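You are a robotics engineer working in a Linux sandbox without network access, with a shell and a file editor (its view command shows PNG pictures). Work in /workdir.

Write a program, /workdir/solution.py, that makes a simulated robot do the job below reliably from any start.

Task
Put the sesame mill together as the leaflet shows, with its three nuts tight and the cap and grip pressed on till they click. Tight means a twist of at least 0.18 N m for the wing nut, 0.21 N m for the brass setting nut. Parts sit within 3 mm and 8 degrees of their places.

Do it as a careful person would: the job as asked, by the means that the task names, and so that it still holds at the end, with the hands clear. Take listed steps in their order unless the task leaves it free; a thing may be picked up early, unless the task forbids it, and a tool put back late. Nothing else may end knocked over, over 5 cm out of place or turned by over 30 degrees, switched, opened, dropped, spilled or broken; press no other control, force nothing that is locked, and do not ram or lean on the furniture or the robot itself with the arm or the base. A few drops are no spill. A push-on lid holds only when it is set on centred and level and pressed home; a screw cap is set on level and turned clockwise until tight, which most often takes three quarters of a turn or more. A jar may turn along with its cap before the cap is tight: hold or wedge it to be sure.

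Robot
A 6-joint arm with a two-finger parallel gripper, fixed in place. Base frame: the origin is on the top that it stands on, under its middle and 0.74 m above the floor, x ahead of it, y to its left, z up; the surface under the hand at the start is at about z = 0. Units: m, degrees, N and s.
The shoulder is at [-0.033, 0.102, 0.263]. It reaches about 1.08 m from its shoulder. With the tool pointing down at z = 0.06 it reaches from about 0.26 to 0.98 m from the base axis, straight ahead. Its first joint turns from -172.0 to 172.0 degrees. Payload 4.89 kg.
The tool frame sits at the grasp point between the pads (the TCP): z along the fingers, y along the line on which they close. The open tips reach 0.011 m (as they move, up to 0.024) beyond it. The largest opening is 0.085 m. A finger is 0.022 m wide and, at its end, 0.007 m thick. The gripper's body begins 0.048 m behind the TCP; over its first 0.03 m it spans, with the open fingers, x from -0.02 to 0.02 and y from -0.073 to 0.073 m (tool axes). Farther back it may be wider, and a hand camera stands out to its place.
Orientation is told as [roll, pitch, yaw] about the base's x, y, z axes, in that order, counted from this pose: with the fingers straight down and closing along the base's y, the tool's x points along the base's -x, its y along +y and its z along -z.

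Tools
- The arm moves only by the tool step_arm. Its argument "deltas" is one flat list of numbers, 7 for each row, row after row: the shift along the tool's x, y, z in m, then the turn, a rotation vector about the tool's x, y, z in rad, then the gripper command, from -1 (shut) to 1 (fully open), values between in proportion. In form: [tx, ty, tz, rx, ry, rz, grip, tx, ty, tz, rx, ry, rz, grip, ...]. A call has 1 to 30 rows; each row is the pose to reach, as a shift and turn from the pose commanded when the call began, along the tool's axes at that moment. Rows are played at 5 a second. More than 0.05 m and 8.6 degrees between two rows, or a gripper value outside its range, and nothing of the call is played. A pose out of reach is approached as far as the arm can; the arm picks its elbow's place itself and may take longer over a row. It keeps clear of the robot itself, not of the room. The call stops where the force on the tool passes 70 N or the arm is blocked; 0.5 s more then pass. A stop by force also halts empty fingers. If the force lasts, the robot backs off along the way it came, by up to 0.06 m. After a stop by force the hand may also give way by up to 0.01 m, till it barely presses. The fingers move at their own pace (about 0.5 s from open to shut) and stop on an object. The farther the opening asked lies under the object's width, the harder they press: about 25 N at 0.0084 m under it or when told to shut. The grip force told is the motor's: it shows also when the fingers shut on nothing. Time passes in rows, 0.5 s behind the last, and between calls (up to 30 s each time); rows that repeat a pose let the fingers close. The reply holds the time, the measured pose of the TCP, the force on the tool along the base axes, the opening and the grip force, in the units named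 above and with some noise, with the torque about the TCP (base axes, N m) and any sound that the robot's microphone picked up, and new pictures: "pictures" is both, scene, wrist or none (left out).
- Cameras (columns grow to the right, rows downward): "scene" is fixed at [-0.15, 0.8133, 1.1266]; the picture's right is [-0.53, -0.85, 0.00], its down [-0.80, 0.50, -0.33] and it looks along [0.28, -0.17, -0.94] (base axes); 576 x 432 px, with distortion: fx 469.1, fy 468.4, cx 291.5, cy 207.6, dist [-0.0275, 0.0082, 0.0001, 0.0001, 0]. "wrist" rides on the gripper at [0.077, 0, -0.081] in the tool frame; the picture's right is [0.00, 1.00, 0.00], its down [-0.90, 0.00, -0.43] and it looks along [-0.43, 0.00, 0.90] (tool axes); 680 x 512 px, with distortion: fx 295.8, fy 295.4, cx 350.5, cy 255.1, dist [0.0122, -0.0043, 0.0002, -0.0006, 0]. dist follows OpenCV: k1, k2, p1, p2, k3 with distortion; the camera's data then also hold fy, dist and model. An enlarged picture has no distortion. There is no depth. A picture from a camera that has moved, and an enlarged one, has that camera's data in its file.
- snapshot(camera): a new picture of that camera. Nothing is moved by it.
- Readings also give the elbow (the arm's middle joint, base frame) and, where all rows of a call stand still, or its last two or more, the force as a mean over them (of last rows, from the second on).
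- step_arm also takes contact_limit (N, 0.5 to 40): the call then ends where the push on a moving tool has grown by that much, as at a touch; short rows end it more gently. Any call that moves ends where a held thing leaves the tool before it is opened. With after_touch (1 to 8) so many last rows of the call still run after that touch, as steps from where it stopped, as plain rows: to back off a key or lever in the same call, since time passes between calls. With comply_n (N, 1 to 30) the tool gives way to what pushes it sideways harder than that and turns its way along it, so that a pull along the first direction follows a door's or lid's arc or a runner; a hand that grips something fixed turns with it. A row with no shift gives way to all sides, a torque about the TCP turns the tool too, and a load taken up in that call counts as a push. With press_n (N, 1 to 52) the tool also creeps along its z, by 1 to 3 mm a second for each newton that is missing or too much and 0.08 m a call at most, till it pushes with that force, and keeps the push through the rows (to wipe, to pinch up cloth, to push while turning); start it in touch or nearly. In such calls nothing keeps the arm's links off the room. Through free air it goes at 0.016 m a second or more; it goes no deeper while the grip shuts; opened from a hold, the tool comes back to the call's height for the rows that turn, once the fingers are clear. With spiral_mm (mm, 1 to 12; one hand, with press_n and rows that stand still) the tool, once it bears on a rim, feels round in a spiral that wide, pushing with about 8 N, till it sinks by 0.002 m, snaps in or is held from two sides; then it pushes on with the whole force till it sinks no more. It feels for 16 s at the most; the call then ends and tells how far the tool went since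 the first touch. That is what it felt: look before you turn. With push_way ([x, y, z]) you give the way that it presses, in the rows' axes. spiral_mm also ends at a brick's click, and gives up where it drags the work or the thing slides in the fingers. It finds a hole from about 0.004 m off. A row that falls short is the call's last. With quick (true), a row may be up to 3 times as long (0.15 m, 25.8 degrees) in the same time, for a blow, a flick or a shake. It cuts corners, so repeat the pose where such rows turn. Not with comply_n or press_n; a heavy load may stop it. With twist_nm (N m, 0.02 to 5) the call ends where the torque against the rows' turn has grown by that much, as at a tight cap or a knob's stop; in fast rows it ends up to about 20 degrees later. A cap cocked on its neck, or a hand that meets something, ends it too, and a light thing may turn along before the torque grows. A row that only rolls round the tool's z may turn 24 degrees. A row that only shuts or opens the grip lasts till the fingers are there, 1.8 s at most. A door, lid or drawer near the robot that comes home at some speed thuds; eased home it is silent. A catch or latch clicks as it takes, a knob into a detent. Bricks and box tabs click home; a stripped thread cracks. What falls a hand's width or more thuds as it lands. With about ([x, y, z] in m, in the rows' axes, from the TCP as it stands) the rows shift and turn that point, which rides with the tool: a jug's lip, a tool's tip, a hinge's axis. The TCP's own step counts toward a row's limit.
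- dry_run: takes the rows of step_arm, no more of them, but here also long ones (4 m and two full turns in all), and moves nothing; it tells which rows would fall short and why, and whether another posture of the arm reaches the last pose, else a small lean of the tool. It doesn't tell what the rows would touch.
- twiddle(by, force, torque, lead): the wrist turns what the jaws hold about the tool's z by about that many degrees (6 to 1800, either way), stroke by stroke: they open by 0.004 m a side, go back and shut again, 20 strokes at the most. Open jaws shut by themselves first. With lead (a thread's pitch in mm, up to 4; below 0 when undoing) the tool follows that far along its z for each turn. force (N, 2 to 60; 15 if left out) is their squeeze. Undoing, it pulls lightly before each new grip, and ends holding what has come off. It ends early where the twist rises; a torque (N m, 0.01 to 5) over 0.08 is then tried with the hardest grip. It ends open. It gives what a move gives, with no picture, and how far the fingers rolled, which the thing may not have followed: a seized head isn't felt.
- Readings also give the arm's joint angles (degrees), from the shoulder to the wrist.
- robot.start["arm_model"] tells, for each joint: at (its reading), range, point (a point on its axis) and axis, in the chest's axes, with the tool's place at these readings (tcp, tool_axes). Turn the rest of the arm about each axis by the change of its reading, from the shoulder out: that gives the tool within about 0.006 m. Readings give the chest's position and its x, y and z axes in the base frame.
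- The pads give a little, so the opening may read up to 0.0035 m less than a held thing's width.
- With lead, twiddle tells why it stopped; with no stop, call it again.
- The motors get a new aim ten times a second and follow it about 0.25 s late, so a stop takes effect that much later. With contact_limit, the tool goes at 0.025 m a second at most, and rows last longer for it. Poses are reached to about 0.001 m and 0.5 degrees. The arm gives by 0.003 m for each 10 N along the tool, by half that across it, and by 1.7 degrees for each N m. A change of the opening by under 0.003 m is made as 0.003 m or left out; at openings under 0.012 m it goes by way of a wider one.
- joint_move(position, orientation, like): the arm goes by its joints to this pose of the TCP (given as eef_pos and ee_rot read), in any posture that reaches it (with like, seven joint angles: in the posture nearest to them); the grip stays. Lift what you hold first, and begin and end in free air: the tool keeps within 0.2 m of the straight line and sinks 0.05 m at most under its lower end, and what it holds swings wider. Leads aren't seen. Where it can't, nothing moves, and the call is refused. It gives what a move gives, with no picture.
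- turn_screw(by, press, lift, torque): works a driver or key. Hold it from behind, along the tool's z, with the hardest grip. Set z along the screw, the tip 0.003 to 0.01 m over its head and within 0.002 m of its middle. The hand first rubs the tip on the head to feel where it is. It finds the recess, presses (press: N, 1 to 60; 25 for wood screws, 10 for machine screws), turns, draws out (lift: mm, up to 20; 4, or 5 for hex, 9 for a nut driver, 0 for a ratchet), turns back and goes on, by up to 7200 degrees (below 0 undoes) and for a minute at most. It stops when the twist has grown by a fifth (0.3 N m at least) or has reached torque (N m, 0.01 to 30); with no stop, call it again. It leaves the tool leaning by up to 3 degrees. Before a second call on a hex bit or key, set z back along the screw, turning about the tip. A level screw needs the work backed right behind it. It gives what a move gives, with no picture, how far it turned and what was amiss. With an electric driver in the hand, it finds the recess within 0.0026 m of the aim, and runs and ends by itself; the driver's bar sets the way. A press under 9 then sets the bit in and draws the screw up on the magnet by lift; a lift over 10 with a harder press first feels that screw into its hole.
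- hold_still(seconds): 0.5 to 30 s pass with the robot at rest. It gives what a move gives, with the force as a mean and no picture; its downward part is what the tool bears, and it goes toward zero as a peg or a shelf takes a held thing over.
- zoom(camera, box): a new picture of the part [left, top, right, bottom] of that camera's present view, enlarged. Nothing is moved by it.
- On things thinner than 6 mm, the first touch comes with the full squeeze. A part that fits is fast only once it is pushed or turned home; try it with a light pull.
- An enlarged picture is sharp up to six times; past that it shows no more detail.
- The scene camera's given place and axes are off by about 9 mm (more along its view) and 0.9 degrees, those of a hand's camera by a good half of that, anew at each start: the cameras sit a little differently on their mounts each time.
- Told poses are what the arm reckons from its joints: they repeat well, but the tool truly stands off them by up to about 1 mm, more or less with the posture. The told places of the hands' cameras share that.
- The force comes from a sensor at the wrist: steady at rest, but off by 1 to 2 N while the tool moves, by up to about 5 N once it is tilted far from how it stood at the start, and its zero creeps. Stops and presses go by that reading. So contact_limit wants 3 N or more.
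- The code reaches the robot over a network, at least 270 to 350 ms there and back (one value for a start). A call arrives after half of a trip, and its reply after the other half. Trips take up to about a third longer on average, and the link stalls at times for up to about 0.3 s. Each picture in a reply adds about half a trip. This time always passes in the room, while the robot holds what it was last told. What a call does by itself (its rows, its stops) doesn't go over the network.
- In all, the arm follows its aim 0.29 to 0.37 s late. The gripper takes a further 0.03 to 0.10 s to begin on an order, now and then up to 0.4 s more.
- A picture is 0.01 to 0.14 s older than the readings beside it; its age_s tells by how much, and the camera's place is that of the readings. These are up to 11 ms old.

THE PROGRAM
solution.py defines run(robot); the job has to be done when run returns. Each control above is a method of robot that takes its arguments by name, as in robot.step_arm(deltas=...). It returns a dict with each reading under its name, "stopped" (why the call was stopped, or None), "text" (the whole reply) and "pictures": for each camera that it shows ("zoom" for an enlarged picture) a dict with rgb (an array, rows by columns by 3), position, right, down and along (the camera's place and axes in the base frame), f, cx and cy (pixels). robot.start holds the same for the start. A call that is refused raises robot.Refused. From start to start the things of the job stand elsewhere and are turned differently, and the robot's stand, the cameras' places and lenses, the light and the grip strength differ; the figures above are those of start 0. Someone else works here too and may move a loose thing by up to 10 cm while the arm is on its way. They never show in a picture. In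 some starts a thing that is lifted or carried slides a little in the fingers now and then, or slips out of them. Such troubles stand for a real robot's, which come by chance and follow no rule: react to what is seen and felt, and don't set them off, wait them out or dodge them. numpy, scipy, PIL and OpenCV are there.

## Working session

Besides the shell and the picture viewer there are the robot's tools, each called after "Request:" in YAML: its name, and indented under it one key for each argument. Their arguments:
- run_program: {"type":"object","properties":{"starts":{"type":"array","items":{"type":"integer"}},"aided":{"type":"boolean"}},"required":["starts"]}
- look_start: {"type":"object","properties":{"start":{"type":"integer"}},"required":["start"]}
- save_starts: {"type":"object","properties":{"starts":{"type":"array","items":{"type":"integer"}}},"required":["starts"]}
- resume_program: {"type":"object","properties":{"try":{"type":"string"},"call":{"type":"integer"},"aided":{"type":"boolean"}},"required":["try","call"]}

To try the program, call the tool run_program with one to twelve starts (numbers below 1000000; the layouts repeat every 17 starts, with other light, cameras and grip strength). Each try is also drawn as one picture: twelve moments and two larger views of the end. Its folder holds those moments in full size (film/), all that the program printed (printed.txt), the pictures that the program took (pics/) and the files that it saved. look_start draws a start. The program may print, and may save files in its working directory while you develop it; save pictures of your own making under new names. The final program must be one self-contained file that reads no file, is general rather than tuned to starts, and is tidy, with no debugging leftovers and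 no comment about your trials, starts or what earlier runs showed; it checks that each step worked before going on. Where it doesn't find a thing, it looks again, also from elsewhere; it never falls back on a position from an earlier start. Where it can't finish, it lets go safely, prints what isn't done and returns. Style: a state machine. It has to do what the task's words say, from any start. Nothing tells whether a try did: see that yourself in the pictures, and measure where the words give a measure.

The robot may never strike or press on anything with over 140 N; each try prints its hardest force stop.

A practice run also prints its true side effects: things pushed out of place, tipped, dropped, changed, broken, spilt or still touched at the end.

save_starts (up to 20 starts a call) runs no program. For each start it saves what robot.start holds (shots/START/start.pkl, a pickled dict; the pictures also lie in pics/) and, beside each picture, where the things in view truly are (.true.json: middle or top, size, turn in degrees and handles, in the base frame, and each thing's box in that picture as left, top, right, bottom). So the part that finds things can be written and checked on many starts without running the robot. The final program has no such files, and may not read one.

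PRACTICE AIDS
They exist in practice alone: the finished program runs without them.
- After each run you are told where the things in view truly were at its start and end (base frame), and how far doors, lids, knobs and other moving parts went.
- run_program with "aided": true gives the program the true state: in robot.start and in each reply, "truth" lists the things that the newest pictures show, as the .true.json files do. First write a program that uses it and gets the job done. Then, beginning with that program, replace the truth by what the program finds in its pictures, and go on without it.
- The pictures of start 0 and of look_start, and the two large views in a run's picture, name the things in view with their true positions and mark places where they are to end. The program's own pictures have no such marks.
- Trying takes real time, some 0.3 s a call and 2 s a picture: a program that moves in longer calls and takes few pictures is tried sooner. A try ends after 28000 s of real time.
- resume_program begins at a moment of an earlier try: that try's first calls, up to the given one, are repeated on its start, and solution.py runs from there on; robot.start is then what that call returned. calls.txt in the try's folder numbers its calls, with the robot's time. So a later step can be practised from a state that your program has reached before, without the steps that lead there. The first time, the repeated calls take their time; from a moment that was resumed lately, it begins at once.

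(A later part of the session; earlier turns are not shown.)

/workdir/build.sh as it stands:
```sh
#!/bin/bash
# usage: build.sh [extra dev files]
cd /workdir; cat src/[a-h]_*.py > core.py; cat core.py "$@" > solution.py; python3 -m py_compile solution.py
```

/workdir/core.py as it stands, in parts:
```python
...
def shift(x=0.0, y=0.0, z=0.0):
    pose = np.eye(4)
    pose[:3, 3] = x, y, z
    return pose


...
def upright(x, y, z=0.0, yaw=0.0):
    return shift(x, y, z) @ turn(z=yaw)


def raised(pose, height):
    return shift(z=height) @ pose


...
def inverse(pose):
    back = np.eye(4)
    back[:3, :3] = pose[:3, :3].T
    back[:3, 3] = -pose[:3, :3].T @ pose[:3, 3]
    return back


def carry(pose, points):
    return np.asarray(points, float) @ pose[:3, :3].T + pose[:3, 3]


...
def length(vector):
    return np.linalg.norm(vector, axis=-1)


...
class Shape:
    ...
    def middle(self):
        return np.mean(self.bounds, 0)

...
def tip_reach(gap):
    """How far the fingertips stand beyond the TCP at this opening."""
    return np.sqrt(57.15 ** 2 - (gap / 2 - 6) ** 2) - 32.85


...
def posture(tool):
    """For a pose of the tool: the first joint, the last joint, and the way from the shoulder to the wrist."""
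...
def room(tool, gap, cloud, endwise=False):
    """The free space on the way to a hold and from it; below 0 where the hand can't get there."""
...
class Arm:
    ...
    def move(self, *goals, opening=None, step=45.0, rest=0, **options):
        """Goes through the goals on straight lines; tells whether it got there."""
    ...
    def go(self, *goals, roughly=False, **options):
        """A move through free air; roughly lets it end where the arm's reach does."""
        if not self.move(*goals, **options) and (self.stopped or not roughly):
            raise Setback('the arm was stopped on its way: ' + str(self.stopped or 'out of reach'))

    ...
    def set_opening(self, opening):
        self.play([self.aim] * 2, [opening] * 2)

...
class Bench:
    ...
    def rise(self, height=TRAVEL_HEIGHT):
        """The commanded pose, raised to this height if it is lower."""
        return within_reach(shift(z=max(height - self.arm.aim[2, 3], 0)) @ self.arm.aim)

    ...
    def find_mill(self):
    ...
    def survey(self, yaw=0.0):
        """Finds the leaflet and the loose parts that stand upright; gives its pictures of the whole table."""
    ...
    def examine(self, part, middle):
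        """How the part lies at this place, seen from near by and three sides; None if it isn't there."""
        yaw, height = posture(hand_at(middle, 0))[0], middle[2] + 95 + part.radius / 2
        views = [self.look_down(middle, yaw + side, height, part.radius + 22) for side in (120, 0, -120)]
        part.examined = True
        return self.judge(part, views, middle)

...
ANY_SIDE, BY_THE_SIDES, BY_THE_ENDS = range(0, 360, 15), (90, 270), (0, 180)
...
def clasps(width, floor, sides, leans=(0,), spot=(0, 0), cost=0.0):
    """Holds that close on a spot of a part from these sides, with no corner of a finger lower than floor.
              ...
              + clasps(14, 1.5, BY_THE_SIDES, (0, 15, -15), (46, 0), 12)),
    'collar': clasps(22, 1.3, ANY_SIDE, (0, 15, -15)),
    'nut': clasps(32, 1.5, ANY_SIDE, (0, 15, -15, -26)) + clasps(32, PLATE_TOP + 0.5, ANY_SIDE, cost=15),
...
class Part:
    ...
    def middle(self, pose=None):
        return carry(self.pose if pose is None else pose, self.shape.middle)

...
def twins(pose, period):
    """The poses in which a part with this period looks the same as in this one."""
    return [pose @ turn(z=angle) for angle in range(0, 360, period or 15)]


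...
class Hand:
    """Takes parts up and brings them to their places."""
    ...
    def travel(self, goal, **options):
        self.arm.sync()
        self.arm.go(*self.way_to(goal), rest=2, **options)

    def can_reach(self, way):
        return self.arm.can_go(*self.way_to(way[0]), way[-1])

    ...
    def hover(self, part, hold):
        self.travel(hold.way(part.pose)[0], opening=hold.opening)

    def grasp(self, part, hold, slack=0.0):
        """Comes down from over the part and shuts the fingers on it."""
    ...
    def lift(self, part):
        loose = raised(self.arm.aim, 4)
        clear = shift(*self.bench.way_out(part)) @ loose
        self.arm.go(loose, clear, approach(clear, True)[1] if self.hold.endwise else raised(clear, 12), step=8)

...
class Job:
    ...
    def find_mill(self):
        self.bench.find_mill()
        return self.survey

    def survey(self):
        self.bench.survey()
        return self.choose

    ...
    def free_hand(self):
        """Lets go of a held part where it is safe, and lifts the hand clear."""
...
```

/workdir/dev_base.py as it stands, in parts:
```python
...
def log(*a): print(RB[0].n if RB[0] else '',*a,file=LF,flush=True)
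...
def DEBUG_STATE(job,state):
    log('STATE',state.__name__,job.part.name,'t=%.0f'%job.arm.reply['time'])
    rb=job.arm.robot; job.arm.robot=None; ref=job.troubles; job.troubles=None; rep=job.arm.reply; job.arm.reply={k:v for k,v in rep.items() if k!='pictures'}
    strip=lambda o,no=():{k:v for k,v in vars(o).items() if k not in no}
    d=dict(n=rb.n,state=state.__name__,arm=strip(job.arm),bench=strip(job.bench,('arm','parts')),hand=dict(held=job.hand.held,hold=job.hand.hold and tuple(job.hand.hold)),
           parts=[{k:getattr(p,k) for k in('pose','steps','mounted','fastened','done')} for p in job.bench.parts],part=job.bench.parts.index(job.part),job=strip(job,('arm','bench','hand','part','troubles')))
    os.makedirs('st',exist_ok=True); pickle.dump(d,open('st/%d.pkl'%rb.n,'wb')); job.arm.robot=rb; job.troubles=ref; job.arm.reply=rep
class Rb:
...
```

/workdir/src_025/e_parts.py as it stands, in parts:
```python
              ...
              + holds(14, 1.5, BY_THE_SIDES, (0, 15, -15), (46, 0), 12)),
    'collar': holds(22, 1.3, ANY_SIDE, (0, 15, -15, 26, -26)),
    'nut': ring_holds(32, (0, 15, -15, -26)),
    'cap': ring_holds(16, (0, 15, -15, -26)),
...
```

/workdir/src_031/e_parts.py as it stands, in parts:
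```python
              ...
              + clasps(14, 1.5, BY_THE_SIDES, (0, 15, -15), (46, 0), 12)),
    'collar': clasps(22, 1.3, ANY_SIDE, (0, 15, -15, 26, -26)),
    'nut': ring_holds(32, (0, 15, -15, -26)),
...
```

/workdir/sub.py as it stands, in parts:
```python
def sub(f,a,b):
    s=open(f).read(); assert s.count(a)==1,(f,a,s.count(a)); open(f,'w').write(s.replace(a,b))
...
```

```bash
cd /workdir; export OMP_NUM_THREADS=1; python3 - <<'E'
from sub import *
s=open(E).read()
if "(0, 15, -15, 26, -26)),\n    'nut'" in s: sub(E,"'collar': clasps(22, 1.3, ANY_SIDE, (0, 15, -15, 26, -26)),","'collar': clasps(22, 1.3, ANY_SIDE, (0, 15, -15)),")
E
grep -n "'collar': clasps" src/e_parts.py
cat > dev_plant.py <<'E'

_shift=Hand.plan_shift
def plan_shift(self,part):
    h=_shift(self,part)
    if h is not None:
        t=part.pose@h.tool; m=inverse(self.bench.mill)@t
        log('  SHIFT',part.name,np.round((inverse(self.bench.mill)@part.pose)[:3,3],1),'endwise' if h.endwise else '','c%.1f z%s y%s in tool %s'%(h.cost,np.round(m[:3,2],2),np.round(m[:3,1],2),np.round(carry(inverse(t),part.middle())-(0,0,tip_reach(h.width)),1)))
    return h
Hand.plan_shift=plan_shift
class One(Job):
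    def waiting(self): return [self.target]+[p for p in self.bench.parts if p is not self.target]
    def choose(self): self.part=self.target; return self.find if self.part.pose is None else self.take
def until(job,state,stop,most):
    for n in range(most):
        if state.__name__ in stop: return n
        DEBUG_STATE(job,state)
        try: state=state()
        except job.troubles as e: log('  SETBACK',e); state=job.recover
        job.part.steps+=1
def plant(job,part,xy):
    hand,b,arm=job.hand,job.bench,job.arm; home=part.pose=b.examine(part,part.middle())
    if home is None: return False
    cloud=b.cloud(but=part)
    for yaw in ([0] if not part.shape.period else RNG.permutation(12)[:5]*30):
        target=b.mill@upright(*xy,0,yaw)
        if cdist(carry(target,part.shape.cloud),cloud).min()<1: continue
        part.pose=target; hold=hand.plan_shift(part); part.pose=home
        if hold is None: continue
        poses=[p for p in twins(home,part.shape.period) if room(p@hold.tool,hold.opening,cloud,hold.endwise)>1]
        poses.sort(key=lambda p:abs(posture(p@hold.tool)[1]))
        poses=[p for p in poses[:3] if hand.can_reach(hold.way(p))]
        if not poses: continue
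        part.pose=poses[0]; hand.hover(part,hold); hand.grasp(part,hold,2); hand.lift(part)
        way=hold.way(target); hand.travel(way[0]); out=shift(*(b.mill[:3,1]*np.sign(xy[1])*25))
        if hold.endwise: arm.move(way[1],raised(out@way[2],3),raised(way[2],3),way[2],step=6,contact_limit=7,rest=2)
        else: arm.move(*way,step=8,contact_limit=7,rest=2)
        arm.set_opening(hold.opening); hand.hold=hand.held=None; arm.go(*way[::-1],step=8); arm.go(b.rise(),step=25)
        part.pose=target; return True
    return False
CASES=[[('brass bush',(-59,69)),('first wing nut',(0,-90)),('crank grip',(-15,78)),('blue collar',(-15,-83))],
       [('brass bush',(-15,81)),('brass setting nut',(-55,-77)),('runner',(0,92)),('axle cap',(-10,-78))],
       [('brass bush',(-15,-74)),('first spacer',(-70,69)),('lower disc',(0,92)),('brass setting nut',(10,-78))],
       [('brass bush',(10,90)),('crank grip',(0,-76)),('first spacer',(-40,-74)),('first wing nut',(-10,92))],
       [('brass bush',(-63,74)),('brass setting nut',(-15,83)),('blue collar',(-63,77)),('axle cap',(-63,-69))],
       [('brass bush',(-55,-69)),('runner',(0,-92)),('first spacer',(10,82)),('crank',(0,-105))]]
def run(robot):
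    global RNG
    RNG=np.random.default_rng(1)
    job=One(Rb(robot)); One.target=job.part; job.find_mill(); job.survey(); b=job.bench
    key=np.round(b.parts[0].middle()[:2])
    cases=CASES[int(np.argmin([length(key-k) for k in [(164,486),(218,453),(188,466),(322,489),(344,494),(298,447)]]))]
    for k,(name,xy) in enumerate(cases):
        part=job.part=One.target=next(p for p in b.parts if p.name==name); job.last_seen=None; log('CASE',name,xy)
        if part.pose is None and until(job,job.find,('take',),5) is None: continue
        try: ok=plant(job,part,xy)
        except job.troubles as e: log('  SETBACK planting',e); ok=False; job.free_hand()
        if not ok: log('RESULT',name,xy,'not planted'); continue
        job.last_seen=None if k%2==0 else b.mill[:3,3]; part.doubts=[]
        n=until(job,job.find,('put',),16)
        log('RESULT',name,xy,'steps',n)
        until(job,job.recover,('find','check'),1)
E
cat src/[a-h]_*.py > core.py; (python3 t47.py 0 & python3 t47.py 1; wait) 2>&1 | cut -c1-150; ./build.sh dev_base.py dev_plant.py
```

```text
65:    'collar': clasps(22, 1.3, ANY_SIDE, (0, 15, -15)),
034_start102 [] {'hopper': ['0.81', '0.27'], 'runner': ['0.90'], 'crank': ['0.85']}
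034_start103 [] {'hopper': ['0.96', '0.21'], 'runner': ['0.87', '0.42'], 'crank': ['0.78']}
034_start105 [] {'hopper': ['0.91', '0.26'], 'runner': ['0.79', '0.56'], 'crank': ['0.82', '0.56']}
034_start111 [] {'hopper': ['0.93', '0.45'], 'runner': ['0.86', '0.56'], 'crank': ['0.73', '0.38']}
034_start112 [] {'hopper': ['0.92', '0.33'], 'runner': ['0.80', '0.35'], 'crank': ['0.80']}
034_start113 [] {'hopper': ['0.96', '0.24'], 'runner': ['0.82'], 'crank': ['0.84']}
034_start114 [] {'hopper': ['0.87', '0.27'], 'runner': ['0.83', '0.58'], 'crank': ['0.81']}
034_start115 [] {'hopper': ['0.86', '0.39'], 'runner': ['0.74'], 'crank': ['0.71']}
034_start116 [] {'hopper': ['0.87', '0.28'], 'runner': ['0.84', '0.59'], 'crank': ['0.75', '0.37']}
034_start117 [] {'hopper': ['0.96', '0.27'], 'runner': ['0.82', '0.38'], 'crank': ['0.84']}
034_start119 [] {'hopper': ['0.96', '0.27'], 'runner': ['0.90'], 'crank': ['0.81']}
034_start118 [] {'hopper': ['0.87', '0.21'], 'runner': ['0.78', '0.31'], 'crank': ['0.77', '0.52']}
038_start1 [] {'hopper': ['0.97', '0.25'], 'runner': ['0.89', '0.60'], 'crank': ['0.86', '0.55']}
038_start0 [] {'hopper': ['0.72', '0.26'], 'runner': ['0.76', '0.51'], 'crank': ['0.81']}
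038_start12 [] {'hopper': ['0.92', '0.38'], 'runner': ['0.91', '0.43'], 'crank': ['0.87']}
038_start11 [] {'hopper': ['0.84', '0.21'], 'runner': ['0.81', '0.32'], 'crank': ['0.78']}
038_start2 [] {'hopper': ['0.80', '0.26'], 'runner': ['0.85', '0.38'], 'crank': ['0.76']}
038_start13 [] {'hopper': ['0.91', '0.34'], 'runner': ['0.78', '0.32'], 'crank': ['0.82']}
038_start4 [] {'hopper': ['0.90', '0.28'], 'runner': ['0.80', '0.56'], 'crank': ['0.81', '0.48']}
038_start3 [] {'hopper': ['0.92', '0.28'], 'runner': ['0.79', '0.49'], 'crank': ['0.80']}
038_start6 [] {'hopper': ['0.75', '0.33'], 'runner': ['0.86'], 'crank': ['0.74']}
038_start7 [] {'hopper': ['0.90', '0.38'], 'runner': ['0.87', '0.59'], 'crank': ['0.68']}
038_start8 [] {'hopper': ['0.94', '0.31'], 'runner': ['0.90', '0.43'], 'crank': ['0.79']}
038_start9 [] {'hopper': ['0.99', '0.41'], 'runner': ['0.87', '0.55'], 'crank': ['0.76', '0.42']}
```

Request:
run_program:
  starts: [1,2,3,4,5,9]
  aided: true

```text
start 1: the program ran to its end; ended at 745 s after 218 calls; force stops 0; side effects: none; picture: runs/042_start1/film.png
truly, at the start (base frame, m): meal drawer middle [0.164, 0.486, 0.017], turned -81.0 degrees; short brass bush middle [0.156, 0.704, 0.007], turned -51.0 degrees; lower grinding disc middle [0.073, 0.898, 0.006], turned -54.0 degrees; mill runner middle [0.071, 0.813, 0.033], turned -96.0 degrees; mill housing middle [0.294, 0.941, 0.022], turned -118.0 degrees; white spacer middle [0.097, 0.294, 0.006], turned -129.0 degrees; white spacer middle [0.409, 0.313, 0.006], turned -76.0 degrees; steel hopper middle [0.254, 0.773, 0.016], turned -76.0 degrees; mill crank middle [0.316, 0.311, 0.012], turned -99.0 degrees; blue collar middle [0.218, 0.35, 0.004], turned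 -63.0 degrees; wing nut middle [0.299, 0.412, 0.01], turned -93.0 degrees; wing nut middle [0.254, 0.405, 0.01], turned -103.0 degrees; crank grip middle [0.096, 0.387, 0.018], turned -112.0 degrees; brass setting nut middle [0.053, 0.574, 0.007], turned -104.0 degrees; axle cap middle [0.078, 0.34, 0.008], turned -117.0 degrees
truly, at the end (base frame, m): meal drawer middle [0.164, 0.486, 0.017], turned -81.0 degrees; short brass bush middle [0.156, 0.704, 0.007], turned -51.0 degrees; lower grinding disc middle [0.073, 0.898, 0.006], turned -54.0 degrees; mill runner middle [0.071, 0.813, 0.033], turned -96.0 degrees; mill housing middle [0.294, 0.941, 0.022], turned -118.0 degrees; white spacer middle [0.097, 0.294, 0.006], turned -129.0 degrees; white spacer middle [0.409, 0.313, 0.006], turned -76.0 degrees; steel hopper middle [0.254, 0.773, 0.016], turned -76.0 degrees; mill crank middle [0.316, 0.311, 0.012], turned -99.0 degrees; blue collar middle [0.218, 0.35, 0.004], turned -63.0 degrees; wing nut middle [0.299, 0.412, 0.01], turned -93.0 degrees; wing nut middle [0.254, 0.405, 0.01], turned -103.0 degrees; crank grip middle [0.051, 0.71, 0.018], turned -22.0 degrees; brass setting nut middle [0.053, 0.574, 0.007], turned -104.0 degrees; axle cap middle [0.078, 0.34, 0.008], turned -117.0 degrees; thumb nut middle [0.223, 0.126, 0.009], turned -180.0 degrees

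start 2: the program ran to its end; ended at 703 s after 245 calls; force stops 0; side effects: none; picture: runs/042_start2/film.png
truly, at the start (base frame, m): meal drawer middle [0.218, 0.453, 0.017], turned -87.0 degrees; short brass bush middle [0.142, 0.675, 0.007], turned -103.0 degrees; lower grinding disc middle [0.085, 0.933, 0.006], turned -67.0 degrees; mill runner middle [0.152, 0.808, 0.033], turned -60.0 degrees; mill housing middle [0.289, 0.926, 0.022], turned -71.0 degrees; white spacer middle [0.194, 0.196, 0.006], turned -107.0 degrees; white spacer middle [0.325, 0.238, 0.006], turned -88.0 degrees; steel hopper middle [0.277, 0.756, 0.016], turned -90.0 degrees; mill crank middle [0.297, 0.331, 0.012], turned -74.0 degrees; blue collar middle [0.072, 0.358, 0.004], turned -103.0 degrees; wing nut middle [0.191, 0.369, 0.01], turned -111.0 degrees; wing nut middle [0.096, 0.408, 0.01], turned -69.0 degrees; crank grip middle [0.145, 0.375, 0.018], turned -77.0 degrees; brass setting nut middle [0.088, 0.484, 0.007], turned -102.0 degrees; axle cap middle [0.229, 0.33, 0.008], turned -99.0 degrees
truly, at the end (base frame, m): meal drawer middle [0.218, 0.453, 0.017], turned -87.0 degrees; short brass bush middle [0.142, 0.675, 0.007], turned -103.0 degrees; lower grinding disc middle [0.085, 0.933, 0.006], turned -67.0 degrees; mill runner middle [0.05, 0.77, 0.033], turned -90.0 degrees; mill housing middle [0.289, 0.926, 0.022], turned -71.0 degrees; white spacer middle [0.194, 0.196, 0.006], turned -107.0 degrees; white spacer middle [0.325, 0.238, 0.006], turned -88.0 degrees; steel hopper middle [0.321, 0.798, 0.016], turned -133.0 degrees; mill crank middle [0.297, 0.331, 0.012], turned -74.0 degrees; blue collar middle [0.072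, 0.358, 0.004], turned -103.0 degrees; wing nut middle [0.191, 0.369, 0.01], turned -111.0 degrees; wing nut middle [0.096, 0.408, 0.01], turned -69.0 degrees; crank grip middle [0.145, 0.375, 0.018], turned -77.0 degrees; brass setting nut middle [0.05, 0.5, 0.007], turned -30.0 degrees; axle cap middle [0.229, 0.33, 0.008], turned -99.0 degrees; thumb nut middle [0.223, 0.126, 0.009], turned 180.0 degrees

start 3: the program ran to its end; ended at 377 s after 124 calls; force stops 0; side effects: none; picture: runs/042_start3/film.png
truly, at the start (base frame, m): meal drawer middle [0.188, 0.466, 0.017], turned -106.0 degrees; short brass bush middle [0.112, 0.704, 0.007], turned -117.0 degrees; lower grinding disc middle [0.033, 0.795, 0.006], turned -130.0 degrees; mill runner middle [0.169, 0.829, 0.033], turned -82.0 degrees; mill housing middle [0.387, 0.895, 0.022], turned -94.0 degrees; white spacer middle [0.211, 0.236, 0.006], turned -81.0 degrees; white spacer middle [0.27, 0.218, 0.006], turned -78.0 degrees; steel hopper middle [0.276, 0.721, 0.016], turned -79.0 degrees; mill crank middle [0.382, 0.384, 0.012], turned -58.0 degrees; blue collar middle [0.215, 0.317, 0.004], turned -66.0 degrees; wing nut middle [0.328, 0.474, 0.01], turned -120.0 degrees; wing nut middle [0.307, 0.401, 0.01], turned -122.0 degrees; crank grip middle [0.05, 0.52, 0.018], turned -96.0 degrees; brass setting nut middle [0.1, 0.572, 0.007], turned -98.0 degrees; axle cap middle [0.264, 0.359, 0.008], turned -121.0 degrees
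truly, at the end (base frame, m): meal drawer middle [0.188, 0.466, 0.017], turned -106.0 degrees; short brass bush middle [0.112, 0.704, 0.007], turned -117.0 degrees; lower grinding disc middle [0.033, 0.795, 0.006], turned -130.0 degrees; mill runner middle [0.169, 0.829, 0.033], turned -82.0 degrees; mill housing middle [0.387, 0.895, 0.022], turned -94.0 degrees; white spacer middle [0.211, 0.236, 0.006], turned -81.0 degrees; white spacer middle [0.051, 0.41, 0.006], turned 89.0 degrees; steel hopper middle [0.276, 0.721, 0.016], turned -79.0 degrees; mill crank middle [0.382, 0.384, 0.012], turned -58.0 degrees; blue collar middle [0.215, 0.317, 0.004], turned -66.0 degrees; wing nut middle [0.328, 0.474, 0.01], turned -120.0 degrees; wing nut middle [0.307, 0.401, 0.01], turned -122.0 degrees; crank grip middle [0.05, 0.52, 0.018], turned -96.0 degrees; brass setting nut middle [0.1, 0.572, 0.007], turned -98.0 degrees; axle cap middle [0.264, 0.359, 0.008], turned -121.0 degrees; mill leaflet middle [0.545, 0.542, 0.133], turned -87.0 degrees

start 4: the program ran to its end; ended at 427 s after 142 calls; force stops 0; side effects: none; picture: runs/042_start4/film.png
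truly, at the start (base frame, m): meal drawer middle [0.322, 0.489, 0.017], turned -108.0 degrees; short brass bush middle [0.067, 0.678, 0.007], turned -90.0 degrees; lower grinding disc middle [0.101, 0.906, 0.006], turned -76.0 degrees; mill runner middle [0.138, 0.795, 0.033], turned -73.0 degrees; mill housing middle [0.219, 0.954, 0.022], turned -71.0 degrees; white spacer middle [0.079, 0.22, 0.006], turned -56.0 degrees; white spacer middle [0.394, 0.284, 0.006], turned -96.0 degrees; steel hopper middle [0.277, 0.722, 0.016], turned -88.0 degrees; mill crank middle [0.386, 0.37, 0.012], turned -93.0 degrees; blue collar middle [0.272, 0.319, 0.004], turned -128.0 degrees; wing nut middle [0.331, 0.397, 0.01], turned -118.0 degrees; wing nut middle [0.318, 0.335, 0.01], turned -89.0 degrees; crank grip middle [0.212, 0.425, 0.018], turned -98.0 degrees; brass setting nut middle [0.071, 0.58, 0.007], turned -77.0 degrees; axle cap middle [0.256, 0.384, 0.008], turned -77.0 degrees
truly, at the end (base frame, m): meal drawer middle [0.322, 0.489, 0.017], turned -108.0 degrees; short brass bush middle [0.067, 0.678, 0.007], turned -90.0 degrees; lower grinding disc middle [0.101, 0.906, 0.006], turned -76.0 degrees; mill runner middle [0.138, 0.795, 0.033], turned -73.0 degrees; mill housing middle [0.219, 0.954, 0.022], turned -71.0 degrees; white spacer middle [0.079, 0.22, 0.006], turned -56.0 degrees; white spacer middle [0.05, 0.47, 0.006], turned 115.0 degrees; steel hopper middle [0.277, 0.722, 0.016], turned -88.0 degrees; mill crank middle [0.386, 0.37, 0.012], turned -93.0 degrees; blue collar middle [0.272, 0.319, 0.004], turned -128.0 degrees; wing nut middle [0.331, 0.397, 0.01], turned -118.0 degrees; wing nut middle [0.318, 0.335, 0.01], turned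 -89.0 degrees; crank grip middle [0.212, 0.425, 0.018], turned -98.0 degrees; brass setting nut middle [0.071, 0.58, 0.007], turned -77.0 degrees; axle cap middle [0.256, 0.384, 0.008], turned -77.0 degrees; thumb nut middle [0.223, 0.126, 0.009], turned 180.0 degrees

start 5: the program ran to its end; ended at 1371 s after 427 calls; force stops 0; side effects: none; picture: runs/042_start5/film.png
truly, at the start (base frame, m): meal drawer middle [0.344, 0.494, 0.017], turned -112.0 degrees; short brass bush middle [0.083, 0.743, 0.007], turned -121.0 degrees; lower grinding disc middle [0.155, 0.863, 0.006], turned -58.0 degrees; mill runner middle [0.07, 0.829, 0.033], turned -82.0 degrees; mill housing middle [0.28, 0.937, 0.022], turned -64.0 degrees; white spacer middle [0.216, 0.236, 0.006], turned -76.0 degrees; white spacer middle [0.411, 0.251, 0.006], turned -97.0 degrees; steel hopper middle [0.369, 0.681, 0.016], turned -75.0 degrees; mill crank middle [0.267, 0.355, 0.012], turned -92.0 degrees; blue collar middle [0.08, 0.355, 0.004], turned -61.0 degrees; wing nut middle [0.098, 0.425, 0.01], turned -79.0 degrees; wing nut middle [0.323, 0.401, 0.01], turned -87.0 degrees; crank grip middle [0.188, 0.505, 0.018], turned -67.0 degrees; brass setting nut middle [0.12, 0.491, 0.007], turned -113.0 degrees; axle cap middle [0.177, 0.374, 0.008], turned -93.0 degrees; mill leaflet middle [0.55, 0.578, 0.133], turned -91.0 degrees
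truly, at the end (base frame, m): meal drawer middle [0.344, 0.494, 0.017], turned -112.0 degrees; short brass bush middle [0.23, 0.77, 0.007], turned 61.0 degrees; lower grinding disc middle [0.155, 0.863, 0.006], turned -58.0 degrees; mill runner middle [0.07, 0.829, 0.033], turned -82.0 degrees; mill housing middle [0.28, 0.937, 0.022], turned -64.0 degrees; white spacer middle [0.216, 0.236, 0.006], turned -76.0 degrees; white spacer middle [0.411, 0.251, 0.006], turned -97.0 degrees; steel hopper middle [0.369, 0.681, 0.016], turned -75.0 degrees; mill crank middle [0.267, 0.355, 0.012], turned -92.0 degrees; blue collar middle [0.141, 0.74, 0.004], turned 30.0 degrees; wing nut middle [0.098, 0.425, 0.01], turned -79.0 degrees; wing nut middle [0.323, 0.401, 0.01], turned -87.0 degrees; crank grip middle [0.188, 0.505, 0.018], turned -67.0 degrees; brass setting nut middle [0.051, 0.71, 0.007], turned -39.0 degrees; axle cap middle [0.177, 0.374, 0.008], turned -93.0 degrees; thumb nut middle [0.143, 0.126, 0.009], turned 180.0 degrees

start 9: the program ran to its end; ended at 1116 s after 1415 calls; force stops 0; side effects: none; picture: runs/042_start9/film.png
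truly, at the start (base frame, m): meal drawer middle [0.297, 0.447, 0.017], turned -94.0 degrees; short brass bush middle [0.051, 0.668, 0.007], turned -129.0 degrees; lower grinding disc middle [0.168, 0.794, 0.006], turned -101.0 degrees; mill runner middle [0.058, 0.801, 0.033], turned -93.0 degrees; mill housing middle [0.28, 0.955, 0.022], turned -77.0 degrees; white spacer middle [0.247, 0.288, 0.006], turned -111.0 degrees; white spacer middle [0.228, 0.225, 0.006], turned -68.0 degrees; steel hopper middle [0.278, 0.765, 0.016], turned -82.0 degrees; mill crank middle [0.304, 0.352, 0.012], turned -76.0 degrees; blue collar middle [0.238, 0.349, 0.004], turned -61.0 degrees; wing nut middle [0.093, 0.479, 0.01], turned -100.0 degrees; wing nut middle [0.096, 0.424, 0.01], turned -78.0 degrees; crank grip middle [0.137, 0.511, 0.018], turned -108.0 degrees; brass setting nut middle [0.081, 0.576, 0.007], turned -88.0 degrees; axle cap middle [0.203, 0.4, 0.008], turned -113.0 degrees
truly, at the end (base frame, m): meal drawer middle [0.32, 0.413, 0.017], turned -75.0 degrees; short brass bush middle [0.064, 0.687, 0.007], turned -132.0 degrees; lower grinding disc middle [0.168, 0.794, 0.006], turned -101.0 degrees; mill runner middle [0.05, 0.32, 0.033], turned 30.0 degrees; mill housing middle [0.28, 0.955, 0.022], turned -77.0 degrees; white spacer middle [0.141, 0.35, 0.006], turned -99.0 degrees; steel hopper middle [0.279, 0.774, 0.016], turned -84.0 degrees; mill crank middle [0.32, 0.338, 0.012], turned -51.0 degrees; blue collar middle [0.238, 0.349, 0.004], turned -61.0 degrees; wing nut middle [0.093, 0.479, 0.01], turned -100.0 degrees; wing nut middle [0.096, 0.424, 0.01], turned -78.0 degrees; crank grip middle [0.137, 0.511, 0.018], turned -108.0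 degrees; brass setting nut middle [0.081, 0.576, 0.007], turned -88.0 degrees; axle cap middle [0.203, 0.4, 0.008], turned -113.0 degrees; thumb nut middle [0.223, 0.126, 0.009], turned -180.0 degrees; forming tube middle [0.303, 0.052, 0.017], turned -90.0 degrees
```

```bash
cd /workdir; python3 final.py >/dev/null; for n in 1 2 3 4 5 9; do echo == $n; grep "CASE\|RESULT\|SETBACK\|SHIFT\|  > " runs/042_start$n/log.txt | cut -c1-170 | uniq -f1 | head -40; done
```

```text
== 1
36 CASE brass bush (-59, 69)
43 RESULT brass bush (-59, 69) not planted
43 CASE first wing nut (0, -90)
50 RESULT first wing nut (0, -90) not planted
50 CASE crank grip (-15, 78)
58   SHIFT crank grip [-15.  78.   0.] endwise c6.3 z[ 0.   -0.57 -0.82] y[-1.  0. -0.] in tool [ 2.1  0.  -3. ]
108   SETBACK it is not to be seen
176   SHIFT crank grip [-15.7  78.5  -0. ] endwise c6.3 z[ 0.   -0.57 -0.82] y[-1.  0. -0.] in tool [ 2.1  0.  -3. ]
204 RESULT crank grip (-15, 78) steps 9
212 CASE blue collar (-15, -83)
218 RESULT blue collar (-15, -83) not planted
== 2
36 CASE brass bush (-15, 81)
43 RESULT brass bush (-15, 81) not planted
43 CASE brass setting nut (-55, -77)
51   SHIFT brass setting nut [-55. -77.   0.]  c8.2 z[ 0. -0. -1.] y[-0.5   0.87 -0.  ] in tool [-7.   0.   1.7]
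77   SHIFT brass setting nut [-72.7 -82.1  14. ]  c27.8 z[ 0. -0. -1.] y[-0.87  0.5  -0.  ] in tool [-7. -0. -4.]
100   SHIFT brass setting nut [-190.9 -110.    14. ]  c24.2 z[ 0.43 -0.75 -0.5 ] y[-0.87 -0.5  -0.  ] in tool [-6.1 -0.  -3.5]
123   SHIFT brass setting nut [-205.4  -93.6   15.9]  c2.2 z[-0.77 -0.   -0.64] y[-0.  1. -0.] in tool [ 1.7 -0.  -3.9]
150 RESULT brass setting nut (-55, -77) steps 11
159 CASE runner (0, 92)
166   SHIFT runner [ 0. 92. -0.]  c0.1 z[ 0. -0. -1.] y[1. 0. 0.] in tool [-7.  -0.   1.5]
204   SHIFT runner [  8.  210.6  30.4]  c2.6 z[ 0.49  0.09 -0.87] y[-0.18  0.98 -0.  ] in tool [-11.3  -0.   -8. ]
231 RESULT runner (0, 92) steps 5
239 CASE axle cap (-10, -78)
245 RESULT axle cap (-10, -78) not planted
== 3
36 CASE brass bush (-15, -74)
43 RESULT brass bush (-15, -74) not planted
43 CASE first spacer (-70, 69)
51   SHIFT first spacer [-70.  69.   0.]  c7.0 z[ 0. -0. -1.] y[ 0.  1. -0.] in tool [0.  0.  2.7]
76   SHIFT first spacer [-69.9  68.6   0. ]  c7.0 z[ 0. -0. -1.] y[ 0.  1. -0.] in tool [0.  0.  2.7]
102 RESULT first spacer (-70, 69) steps 5
110 CASE lower disc (0, 92)
117 RESULT lower disc (0, 92) not planted
117 CASE brass setting nut (10, -78)
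124 RESULT brass setting nut (10, -78) not planted
== 4
36 CASE brass bush (10, 90)
43 RESULT brass bush (10, 90) not planted
43 CASE crank grip (0, -76)
50 RESULT crank grip (0, -76) not planted
50 CASE first spacer (-40, -74)
58   SHIFT first spacer [-40. -74.  -0.] endwise c9.1 z[ 0.    0.77 -0.64] y[1. 0. 0.] in tool [-7.  0. -3.]
96   SHIFT first spacer [-40.2 -74.1   0. ] endwise c9.1 z[ 0.    0.77 -0.64] y[1. 0. 0.] in tool [-7.  0. -3.]
128 RESULT first spacer (-40, -74) steps 5
136 CASE first wing nut (-10, 92)
142 RESULT first wing nut (-10, 92) not planted
== 5
36 CASE brass bush (-63, 74)
44   SHIFT brass bush [-63.  74.   0.] endwise c3.3 z[ 0.25 -0.43 -0.87] y[-0.87 -0.5  -0.  ] in tool [-2.5  0.  -0.6]
80   SHIFT brass bush [-63.2  75.    0. ]  c2.9 z[ 0.17 -0.3  -0.94] y[-0.87 -0.5  -0.  ] in tool [5.9 0.  0. ]
104   SETBACK it is no longer where it was
131 RESULT brass bush (-63, 74) steps 8
139 CASE brass setting nut (-15, 83)
147   SHIFT brass setting nut [-15.  83.   0.] endwise c7.0 z[ 0.   -0.5  -0.87] y[-1. -0. -0.] in tool [-1.3  0.  -0.7]
200   SETBACK it is not to be seen
307   SHIFT brass setting nut [-14.7  82.8  -0. ] endwise c7.0 z[ 0.   -0.5  -0.87] y[-1. -0. -0.] in tool [-1.3  0.  -0.7]
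333 RESULT brass setting nut (-15, 83) steps 9
341 CASE blue collar (-63, 77)
348   SHIFT blue collar [-63.  77.   0.] endwise c14.7 z[ 0.32 -0.56 -0.77] y[-0.87 -0.5  -0.  ] in tool [-7.  0. -1.]
385   SHIFT blue collar [-62.6  76.5   0. ] endwise c14.7 z[ 0.32 -0.56 -0.77] y[-0.87 -0.5  -0.  ] in tool [-7.  0. -1.]
412 RESULT blue collar (-63, 77) steps 5
421 CASE axle cap (-63, -69)
427 RESULT axle cap (-63, -69) not planted
== 9
36 CASE brass bush (-55, -69)
44   SHIFT brass bush [-55. -69.  -0.] endwise c14.1 z[-0.    0.77 -0.64] y[ 1. -0. -0.] in tool [-2.5  0.   1.1]
54     > step_arm out of reach, approached as far as the arm can: row 6 (row 6: joint 3 at its end (1 is at the shoulder); short by 0.023 m and 0.0 degrees)
54   SETBACK planting the arm was stopped on its way: out of reach
1263 RESULT brass bush (-55, -69) not planted
1263 CASE runner (0, -92)
1271   SHIFT runner [ -0. -92.  -0.]  c0.1 z[-0. -0. -1.] y[-1.  0.  0.] in tool [-7.  -0.   1.5]
1313   SHIFT runner [  95.2 -329.5   30.4]  c4.0 z[ 0.27 -0.42 -0.87] y[ 0.84  0.55 -0.  ] in tool [ 27.1   0.  -14.8]
1341 RESULT runner (0, -92) steps 5
1349 CASE first spacer (10, 82)
1356   SHIFT first spacer [10. 82.  0.] endwise c7.0 z[-0.   -0.5  -0.87] y[-1.  0.  0.] in tool [-1.8 -0.   0.2]
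1397 RESULT first spacer (10, 82) steps 2
1405 CASE crank (0, -105)
1414   SHIFT crank [   0. -105.   -0.]  c3.2 z[ 0.43  0.25 -0.87] y[-0.5   0.87  0.  ] in tool [ 5.9  0.  -9.3]
1415 RESULT crank (0, -105) not planted
```

```bash
cd /workdir; sed -n '/^\(4[4-9]\|5[0-8]\) /,+1p' runs/042_start9/replies.txt | cut -c1-330;  sed -n '/^12\(5[89]\|6[0-3]\) /,+1p' runs/042_start9/replies.txt | cut -c1-330; sed -n '/^12\(7[2-9]\|8[0-5]\) /,+1p' runs/042_start9/replies.txt | cut -c1-250
```

```text
44 dry_run {'deltas': 7}
   every row is in reach
45 dry_run {'deltas': 8}
   every row is in reach
46 dry_run {'deltas': 8}
   every row is in reach
47 dry_run {'deltas': 9}
   every row is in reach
48 joint_move {'position': [0.04944370870595659, 0.6689631805448201, 0.108000333878874], 'orientation': [0.0, 0.0, -40.623349718529795], 'like': [79.3, 37.0, 0.0, 93.1, 130.0, 89.9, 119.8]}
   time: 118.2 | eef_pos: [0.0492, 0.6687, 0.1082] | ee_rot: [-0.1, 0.1, -40.4] | contact_force: [-0.2, 0.3, 0.4] | torque: [-0.04, -0.02, 0.0] | finger_gap: 0.0853 | gripper_force: 0.0 | joint angles: [79.3, 37.0, 0.0, 93.1, 130.0, 89.9, 119.7] | elbow: [0.1001, 0.252, 0.6031] | chest position: [0.0, -0.0001, 0.2631] | chest ax
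49 step_arm {'deltas': 16}
   time: 122.3 | eef_pos: [0.07, 0.7038, 0.2503] | ee_rot: [0.0, 0.0, 52.5] | contact_force: [0.1, -0.2, -0.1] | torque: [0.04, 0.05, 0.01] | finger_gap: 0.0276 | gripper_force: 0.0 | joint angles: [78.2, 31.5, 0.0, 78.3, 109.8, 90.0, 25.7] | elbow: [0.0989, 0.2189, 0.6251] | joints allow a turn about the tool's z of: [150.0, -2
50 step_arm {'deltas': 15}
   time: 126.2 | eef_pos: [0.0719, 0.7065, 0.0871] | ee_rot: [0.3, 50.0, 60.5] | contact_force: [0.4, 0.7, 3.4] | mean force: [0.48, 0.89, 3.31] | torque: [0.28, -0.11, 0.01] | finger_gap: 0.0276 | gripper_force: 0.1 | joint angles: [74.3, 74.7, 0.0, 23.6, 49.1, 79.2, 9.0] | elbow: [0.164, 0.3969, 0.3751] | joints allow a turn a
51 step_arm {'deltas': 13, 'contact_limit': 7}
   time: 130.8 | eef_pos: [0.0588, 0.6835, 0.0247] | ee_rot: [0.3, 50.0, 60.4] | contact_force: [0.7, 1.2, 3.9] | mean force: [0.73, 0.81, 3.66] | torque: [0.3, -0.1, 0.02] | finger_gap: 0.0273 | gripper_force: 0.1 | joint angles: [74.8, 72.5, 0.0, 37.7, 61.0, 78.8, 9.3] | elbow: [0.1598, 0.393, 0.391] | joints allow a turn abou
52 step_arm {'deltas': 2}
   time: 132.3 | eef_pos: [0.0588, 0.6835, 0.0247] | ee_rot: [0.3, 50.1, 60.5] | contact_force: [0.9, 1.2, 3.7] | mean force: [0.83, 0.81, 3.81] | torque: [0.27, -0.07, 0.0] | finger_gap: 0.0155 | gripper_force: 38.8 | joint angles: [74.8, 72.5, 0.0, 37.7, 61.0, 78.8, 9.3] | elbow: [0.1598, 0.393, 0.391] | joints allow a turn ab
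53 step_arm {'deltas': 7}
   time: 134.6 | eef_pos: [0.072, 0.7066, 0.0506] | ee_rot: [0.2, 50.1, 60.4] | contact_force: [0.8, 0.1, 3.4] | torque: [0.34, -0.09, -0.07] | finger_gap: 0.0155 | gripper_force: 38.6 | joint angles: [74.3, 76.8, 0.0, 24.7, 52.3, 79.2, 9.0] | elbow: [0.165, 0.4, 0.3599] | joints allow a turn about the tool's z of: [160.0, -180.
54 step_arm {'deltas': 17}
   time: 136.7 | eef_pos: [0.0715, 0.7028, 0.2273] | ee_rot: [0.4, 49.8, 60.4] | contact_force: [0.4, 0.8, 3.6] | torque: [0.31, -0.1, 0.01] | finger_gap: 0.0155 | gripper_force: 39.1 | joint angles: [74.2, 75.6, 0.0, 1.2, 27.8, 79.1, 9.0] | elbow: [0.1649, 0.3981, 0.3691] | out of reach, approached as far as the arm can: row 6 
55 hold_still {'seconds': 0.5}
   time: 138.1 | eef_pos: [0.0715, 0.7032, 0.2276] | ee_rot: [0.4, 49.7, 60.4] | contact_force: [0.1, 0.7, 3.1] | mean force: [0.31, 0.67, 3.07] | torque: [0.27, -0.12, 0.02] | finger_gap: 0.0155 | gripper_force: 38.9 | joint angles: [74.3, 75.5, 0.0, 1.2, 27.9, 79.1, 9.1] | elbow: [0.1649, 0.3981, 0.3691] | chest position: [0.0
56 dry_run {'deltas': 7}
   would fall short: row 2 (row 2: joint 3 at its end (1 is at the shoulder); short by 0.005 m and 0.0 degrees; another posture of the arm reaches the last pose)
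57 dry_run {'deltas': 7}
   would fall short: row 2 (row 2: joint 3 at its end (1 is at the shoulder); short by 0.005 m and 0.0 degrees; another posture of the arm reaches the last pose)
58 dry_run {'deltas': 9}
   would fall short: row 2 (row 2: joint 3 at its end (1 is at the shoulder); short by 0.005 m and 0.0 degrees; another posture of the arm reaches the last pose)
1258 step_arm {'deltas': 21, 'contact_limit': 5}
   time: 626.6 | eef_pos: [0.072, 0.7026, 0.123] | ee_rot: [0.4, 49.6, 60.4] | contact_force: [-0.4, 0.4, 4.2] | torque: [0.37, -0.23, 0.07] | finger_gap: 0.0155 | gripper_force: 39.1 | joint angles: [74.2, 71.3, 0.0, 25.1, 47.7, 79.2, 9.0] | elbow: [0.1631, 0.389, 0.3989] | joints allow a turn about the tool's z of: [160.0, -18
1259 step_arm {'deltas': 21, 'contact_limit': 5}
   time: 632.0 | eef_pos: [0.0721, 0.7023, 0.0251] | ee_rot: [0.4, 49.7, 60.4] | contact_force: [-0.7, 0.4, 5.4] | torque: [0.41, -0.26, 0.09] | finger_gap: 0.0155 | gripper_force: 38.9 | joint angles: [74.2, 76.9, 0.0, 28.3, 56.4, 79.2, 9.0] | elbow: [0.1659, 0.4001, 0.3599] | joints allow a turn about the tool's z of: [160.0, 
1260 step_arm {'deltas': 2}
   time: 633.8 | eef_pos: [0.0721, 0.7023, 0.0251] | ee_rot: [0.4, 49.7, 60.4] | contact_force: [-0.6, 0.7, 5.0] | mean force: [-0.79, 0.48, 5.0] | torque: [0.42, -0.28, 0.1] | finger_gap: 0.0273 | gripper_force: 0.1 | joint angles: [74.2, 76.9, 0.0, 28.3, 56.4, 79.2, 9.0] | elbow: [0.1659, 0.4001, 0.3599] | joints allow a turn 
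1261 step_arm {'deltas': 4}
   time: 635.5 | eef_pos: [0.082, 0.7194, 0.0413] | ee_rot: [0.4, 49.6, 60.4] | contact_force: [-0.9, -0.3, 3.8] | torque: [0.38, -0.25, 0.08] | finger_gap: 0.0273 | gripper_force: 0.1 | joint angles: [73.9, 82.2, 0.0, 14.7, 48.2, 79.4, 8.8] | elbow: [0.17, 0.406, 0.3209] | joints allow a turn about the tool's z of: [160.0, -180
1262 step_arm {'deltas': 4}
   time: 637.3 | eef_pos: [0.0807, 0.6936, 0.1205] | ee_rot: [0.4, 49.6, 60.4] | contact_force: [-0.3, 0.1, 4.0] | torque: [0.37, -0.19, 0.04] | finger_gap: 0.0273 | gripper_force: 0.0 | joint angles: [73.5, 69.2, 0.0, 29.8, 50.2, 79.7, 8.6] | elbow: [0.1659, 0.3831, 0.4141] | joints allow a turn about the tool's z of: [160.0, -
1263 step_arm {'deltas': 6}
   time: 639.5 | eef_pos: [0.0804, 0.6693, 0.2509] | ee_rot: [0.4, 49.6, 60.4] | contact_force: [-0.8, 0.3, 3.9] | torque: [0.34, -0.23, 0.08] | finger_gap: 0.0276 | gripper_force: 0.0 | joint angles: [73.0, 60.0, 0.0, 28.9, 40.1, 80.1, 8.3] | elbow: [0.1609, 0.354, 0.4759] | joints allow a turn about the tool's z of: [160.0, -1
1272 dry_run {'deltas': 7}
   every row is in reach
1273 dry_run {'deltas': 8}
   every row is in reach
1274 dry_run {'deltas': 6}
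   every row is in reach
1275 joint_move {'position': [0.05713510755012778, 0.8016692635718227, 0.15441035366657985], 'orientation': [0.0, 0.0, -39.3956633929869], 'like': [80.5, 49.8, 0.0, 61.2, 111.0, 89.9, 120.0]}
   time: 673.7 | eef_pos: [0.0575, 0.8018, 0.1544] | ee_rot: [-0.1, 0.1, -39.5] | contact_force: [-0.9, -0.9, 0.9] | torque: [0.14, -0.12, 0.01] | finger_gap: 0.0853 | gripper_force: 0.0 | joint angles: [80.5, 49.8, 0.0, 61.3, 111.0, 89.9, 120.0] | e
1276 step_arm {'deltas': 24}
   time: 679.9 | eef_pos: [0.053, 0.7953, 0.1138] | ee_rot: [0.1, 0.0, 57.0] | contact_force: [-1.1, -0.1, 0.6] | mean force: [-1.09, -0.27, 0.71] | torque: [0.01, -0.15, 0.02] | finger_gap: 0.0313 | gripper_force: 0.0 | joint angles: [80.8, 51.3, 0.
1277 step_arm {'deltas': 10, 'contact_limit': 7}
   time: 683.6 | eef_pos: [0.0538, 0.7956, 0.0589] | ee_rot: [0.1, 0.0, 57.0] | contact_force: [-0.8, 0.0, 0.8] | mean force: [-1.08, -0.36, 0.87] | torque: [-0.02, -0.1, 0.04] | finger_gap: 0.0313 | gripper_force: 0.0 | joint angles: [80.7, 55.3, 0.
1278 step_arm {'deltas': 2}
   time: 685.2 | eef_pos: [0.0537, 0.7955, 0.059] | ee_rot: [0.1, 0.0, 57.0] | contact_force: [-1.8, -1.1, 1.0] | mean force: [-1.18, -1.06, 1.56] | torque: [0.08, -0.19, 0.05] | finger_gap: 0.0201 | gripper_force: 39.2 | joint angles: [80.7, 55.3, 0
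1279 step_arm {'deltas': 4}
   time: 687.1 | eef_pos: [0.0526, 0.7957, 0.0752] | ee_rot: [0.1, 0.0, 57.0] | contact_force: [-0.6, -0.8, -2.7] | torque: [0.1, -0.05, 0.0] | finger_gap: 0.0201 | gripper_force: 38.1 | joint angles: [80.8, 54.1, 0.0, 65.7, 119.8, 89.9, 23.8] | elbo
1280 step_arm {'deltas': 19}
   time: 691.8 | eef_pos: [0.2508, 0.4955, 0.1139] | ee_rot: [-0.2, 0.8, 90.2] | contact_force: [1.2, -19.4, 2.7] | mean force: [1.06, -19.38, 2.56] | torque: [-0.29, -0.15, -0.04] | finger_gap: 0.0201 | gripper_force: 38.4 | joint angles: [54.7, 22.
1281 step_arm {'deltas': 10, 'contact_limit': 7}
   time: 693.5 | eef_pos: [0.2508, 0.4962, 0.1113] | ee_rot: [-0.2, 0.8, 90.2] | contact_force: [-1.2, -0.4, -2.0] | torque: [0.0, -0.12, 0.01] | finger_gap: 0.0195 | gripper_force: 38.7 | joint angles: [54.6, 22.9, 0.0, 117.1, 139.5, 90.6, -35.6] | 
1282 step_arm {'deltas': 2}
   time: 695.0 | eef_pos: [0.2506, 0.4963, 0.1114] | ee_rot: [-0.2, 0.8, 90.2] | contact_force: [-0.8, -0.6, 0.6] | mean force: [-1.08, -0.59, 0.2] | torque: [0.06, -0.06, 0.01] | finger_gap: 0.0313 | gripper_force: 0.0 | joint angles: [54.7, 22.9, 0
1283 step_arm {'deltas': 14}
   time: 698.8 | eef_pos: [0.2504, 0.4961, 0.115] | ee_rot: [-0.2, 0.8, 90.2] | contact_force: [-1.1, -0.4, 0.3] | torque: [0.04, -0.11, -0.01] | finger_gap: 0.0313 | gripper_force: 0.1 | joint angles: [54.7, 22.5, 0.0, 117.0, 138.9, 90.6, -35.5] | e
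1284 step_arm {'deltas': 6}
   time: 700.9 | eef_pos: [0.2504, 0.4974, 0.2506] | ee_rot: [-0.2, 0.7, 90.2] | contact_force: [-1.2, -0.8, 0.5] | torque: [0.1, -0.17, -0.01] | finger_gap: 0.0313 | gripper_force: 0.0 | joint angles: [54.8, 10.1, 0.0, 108.6, 118.2, 90.6, -35.4] | e
1285 step_arm {'deltas': 16}
   time: 705.5 | eef_pos: [0.1403, 0.5962, 0.2134] | ee_rot: [-0.8, -25.2, 0.7] | contact_force: [-1.2, -0.4, 0.2] | mean force: [-1.11, -0.39, 0.27] | torque: [0.03, -0.08, 0.01] | finger_gap: 0.0849 | gripper_force: 0.1 | joint angles: [79.2, 23.0,
```

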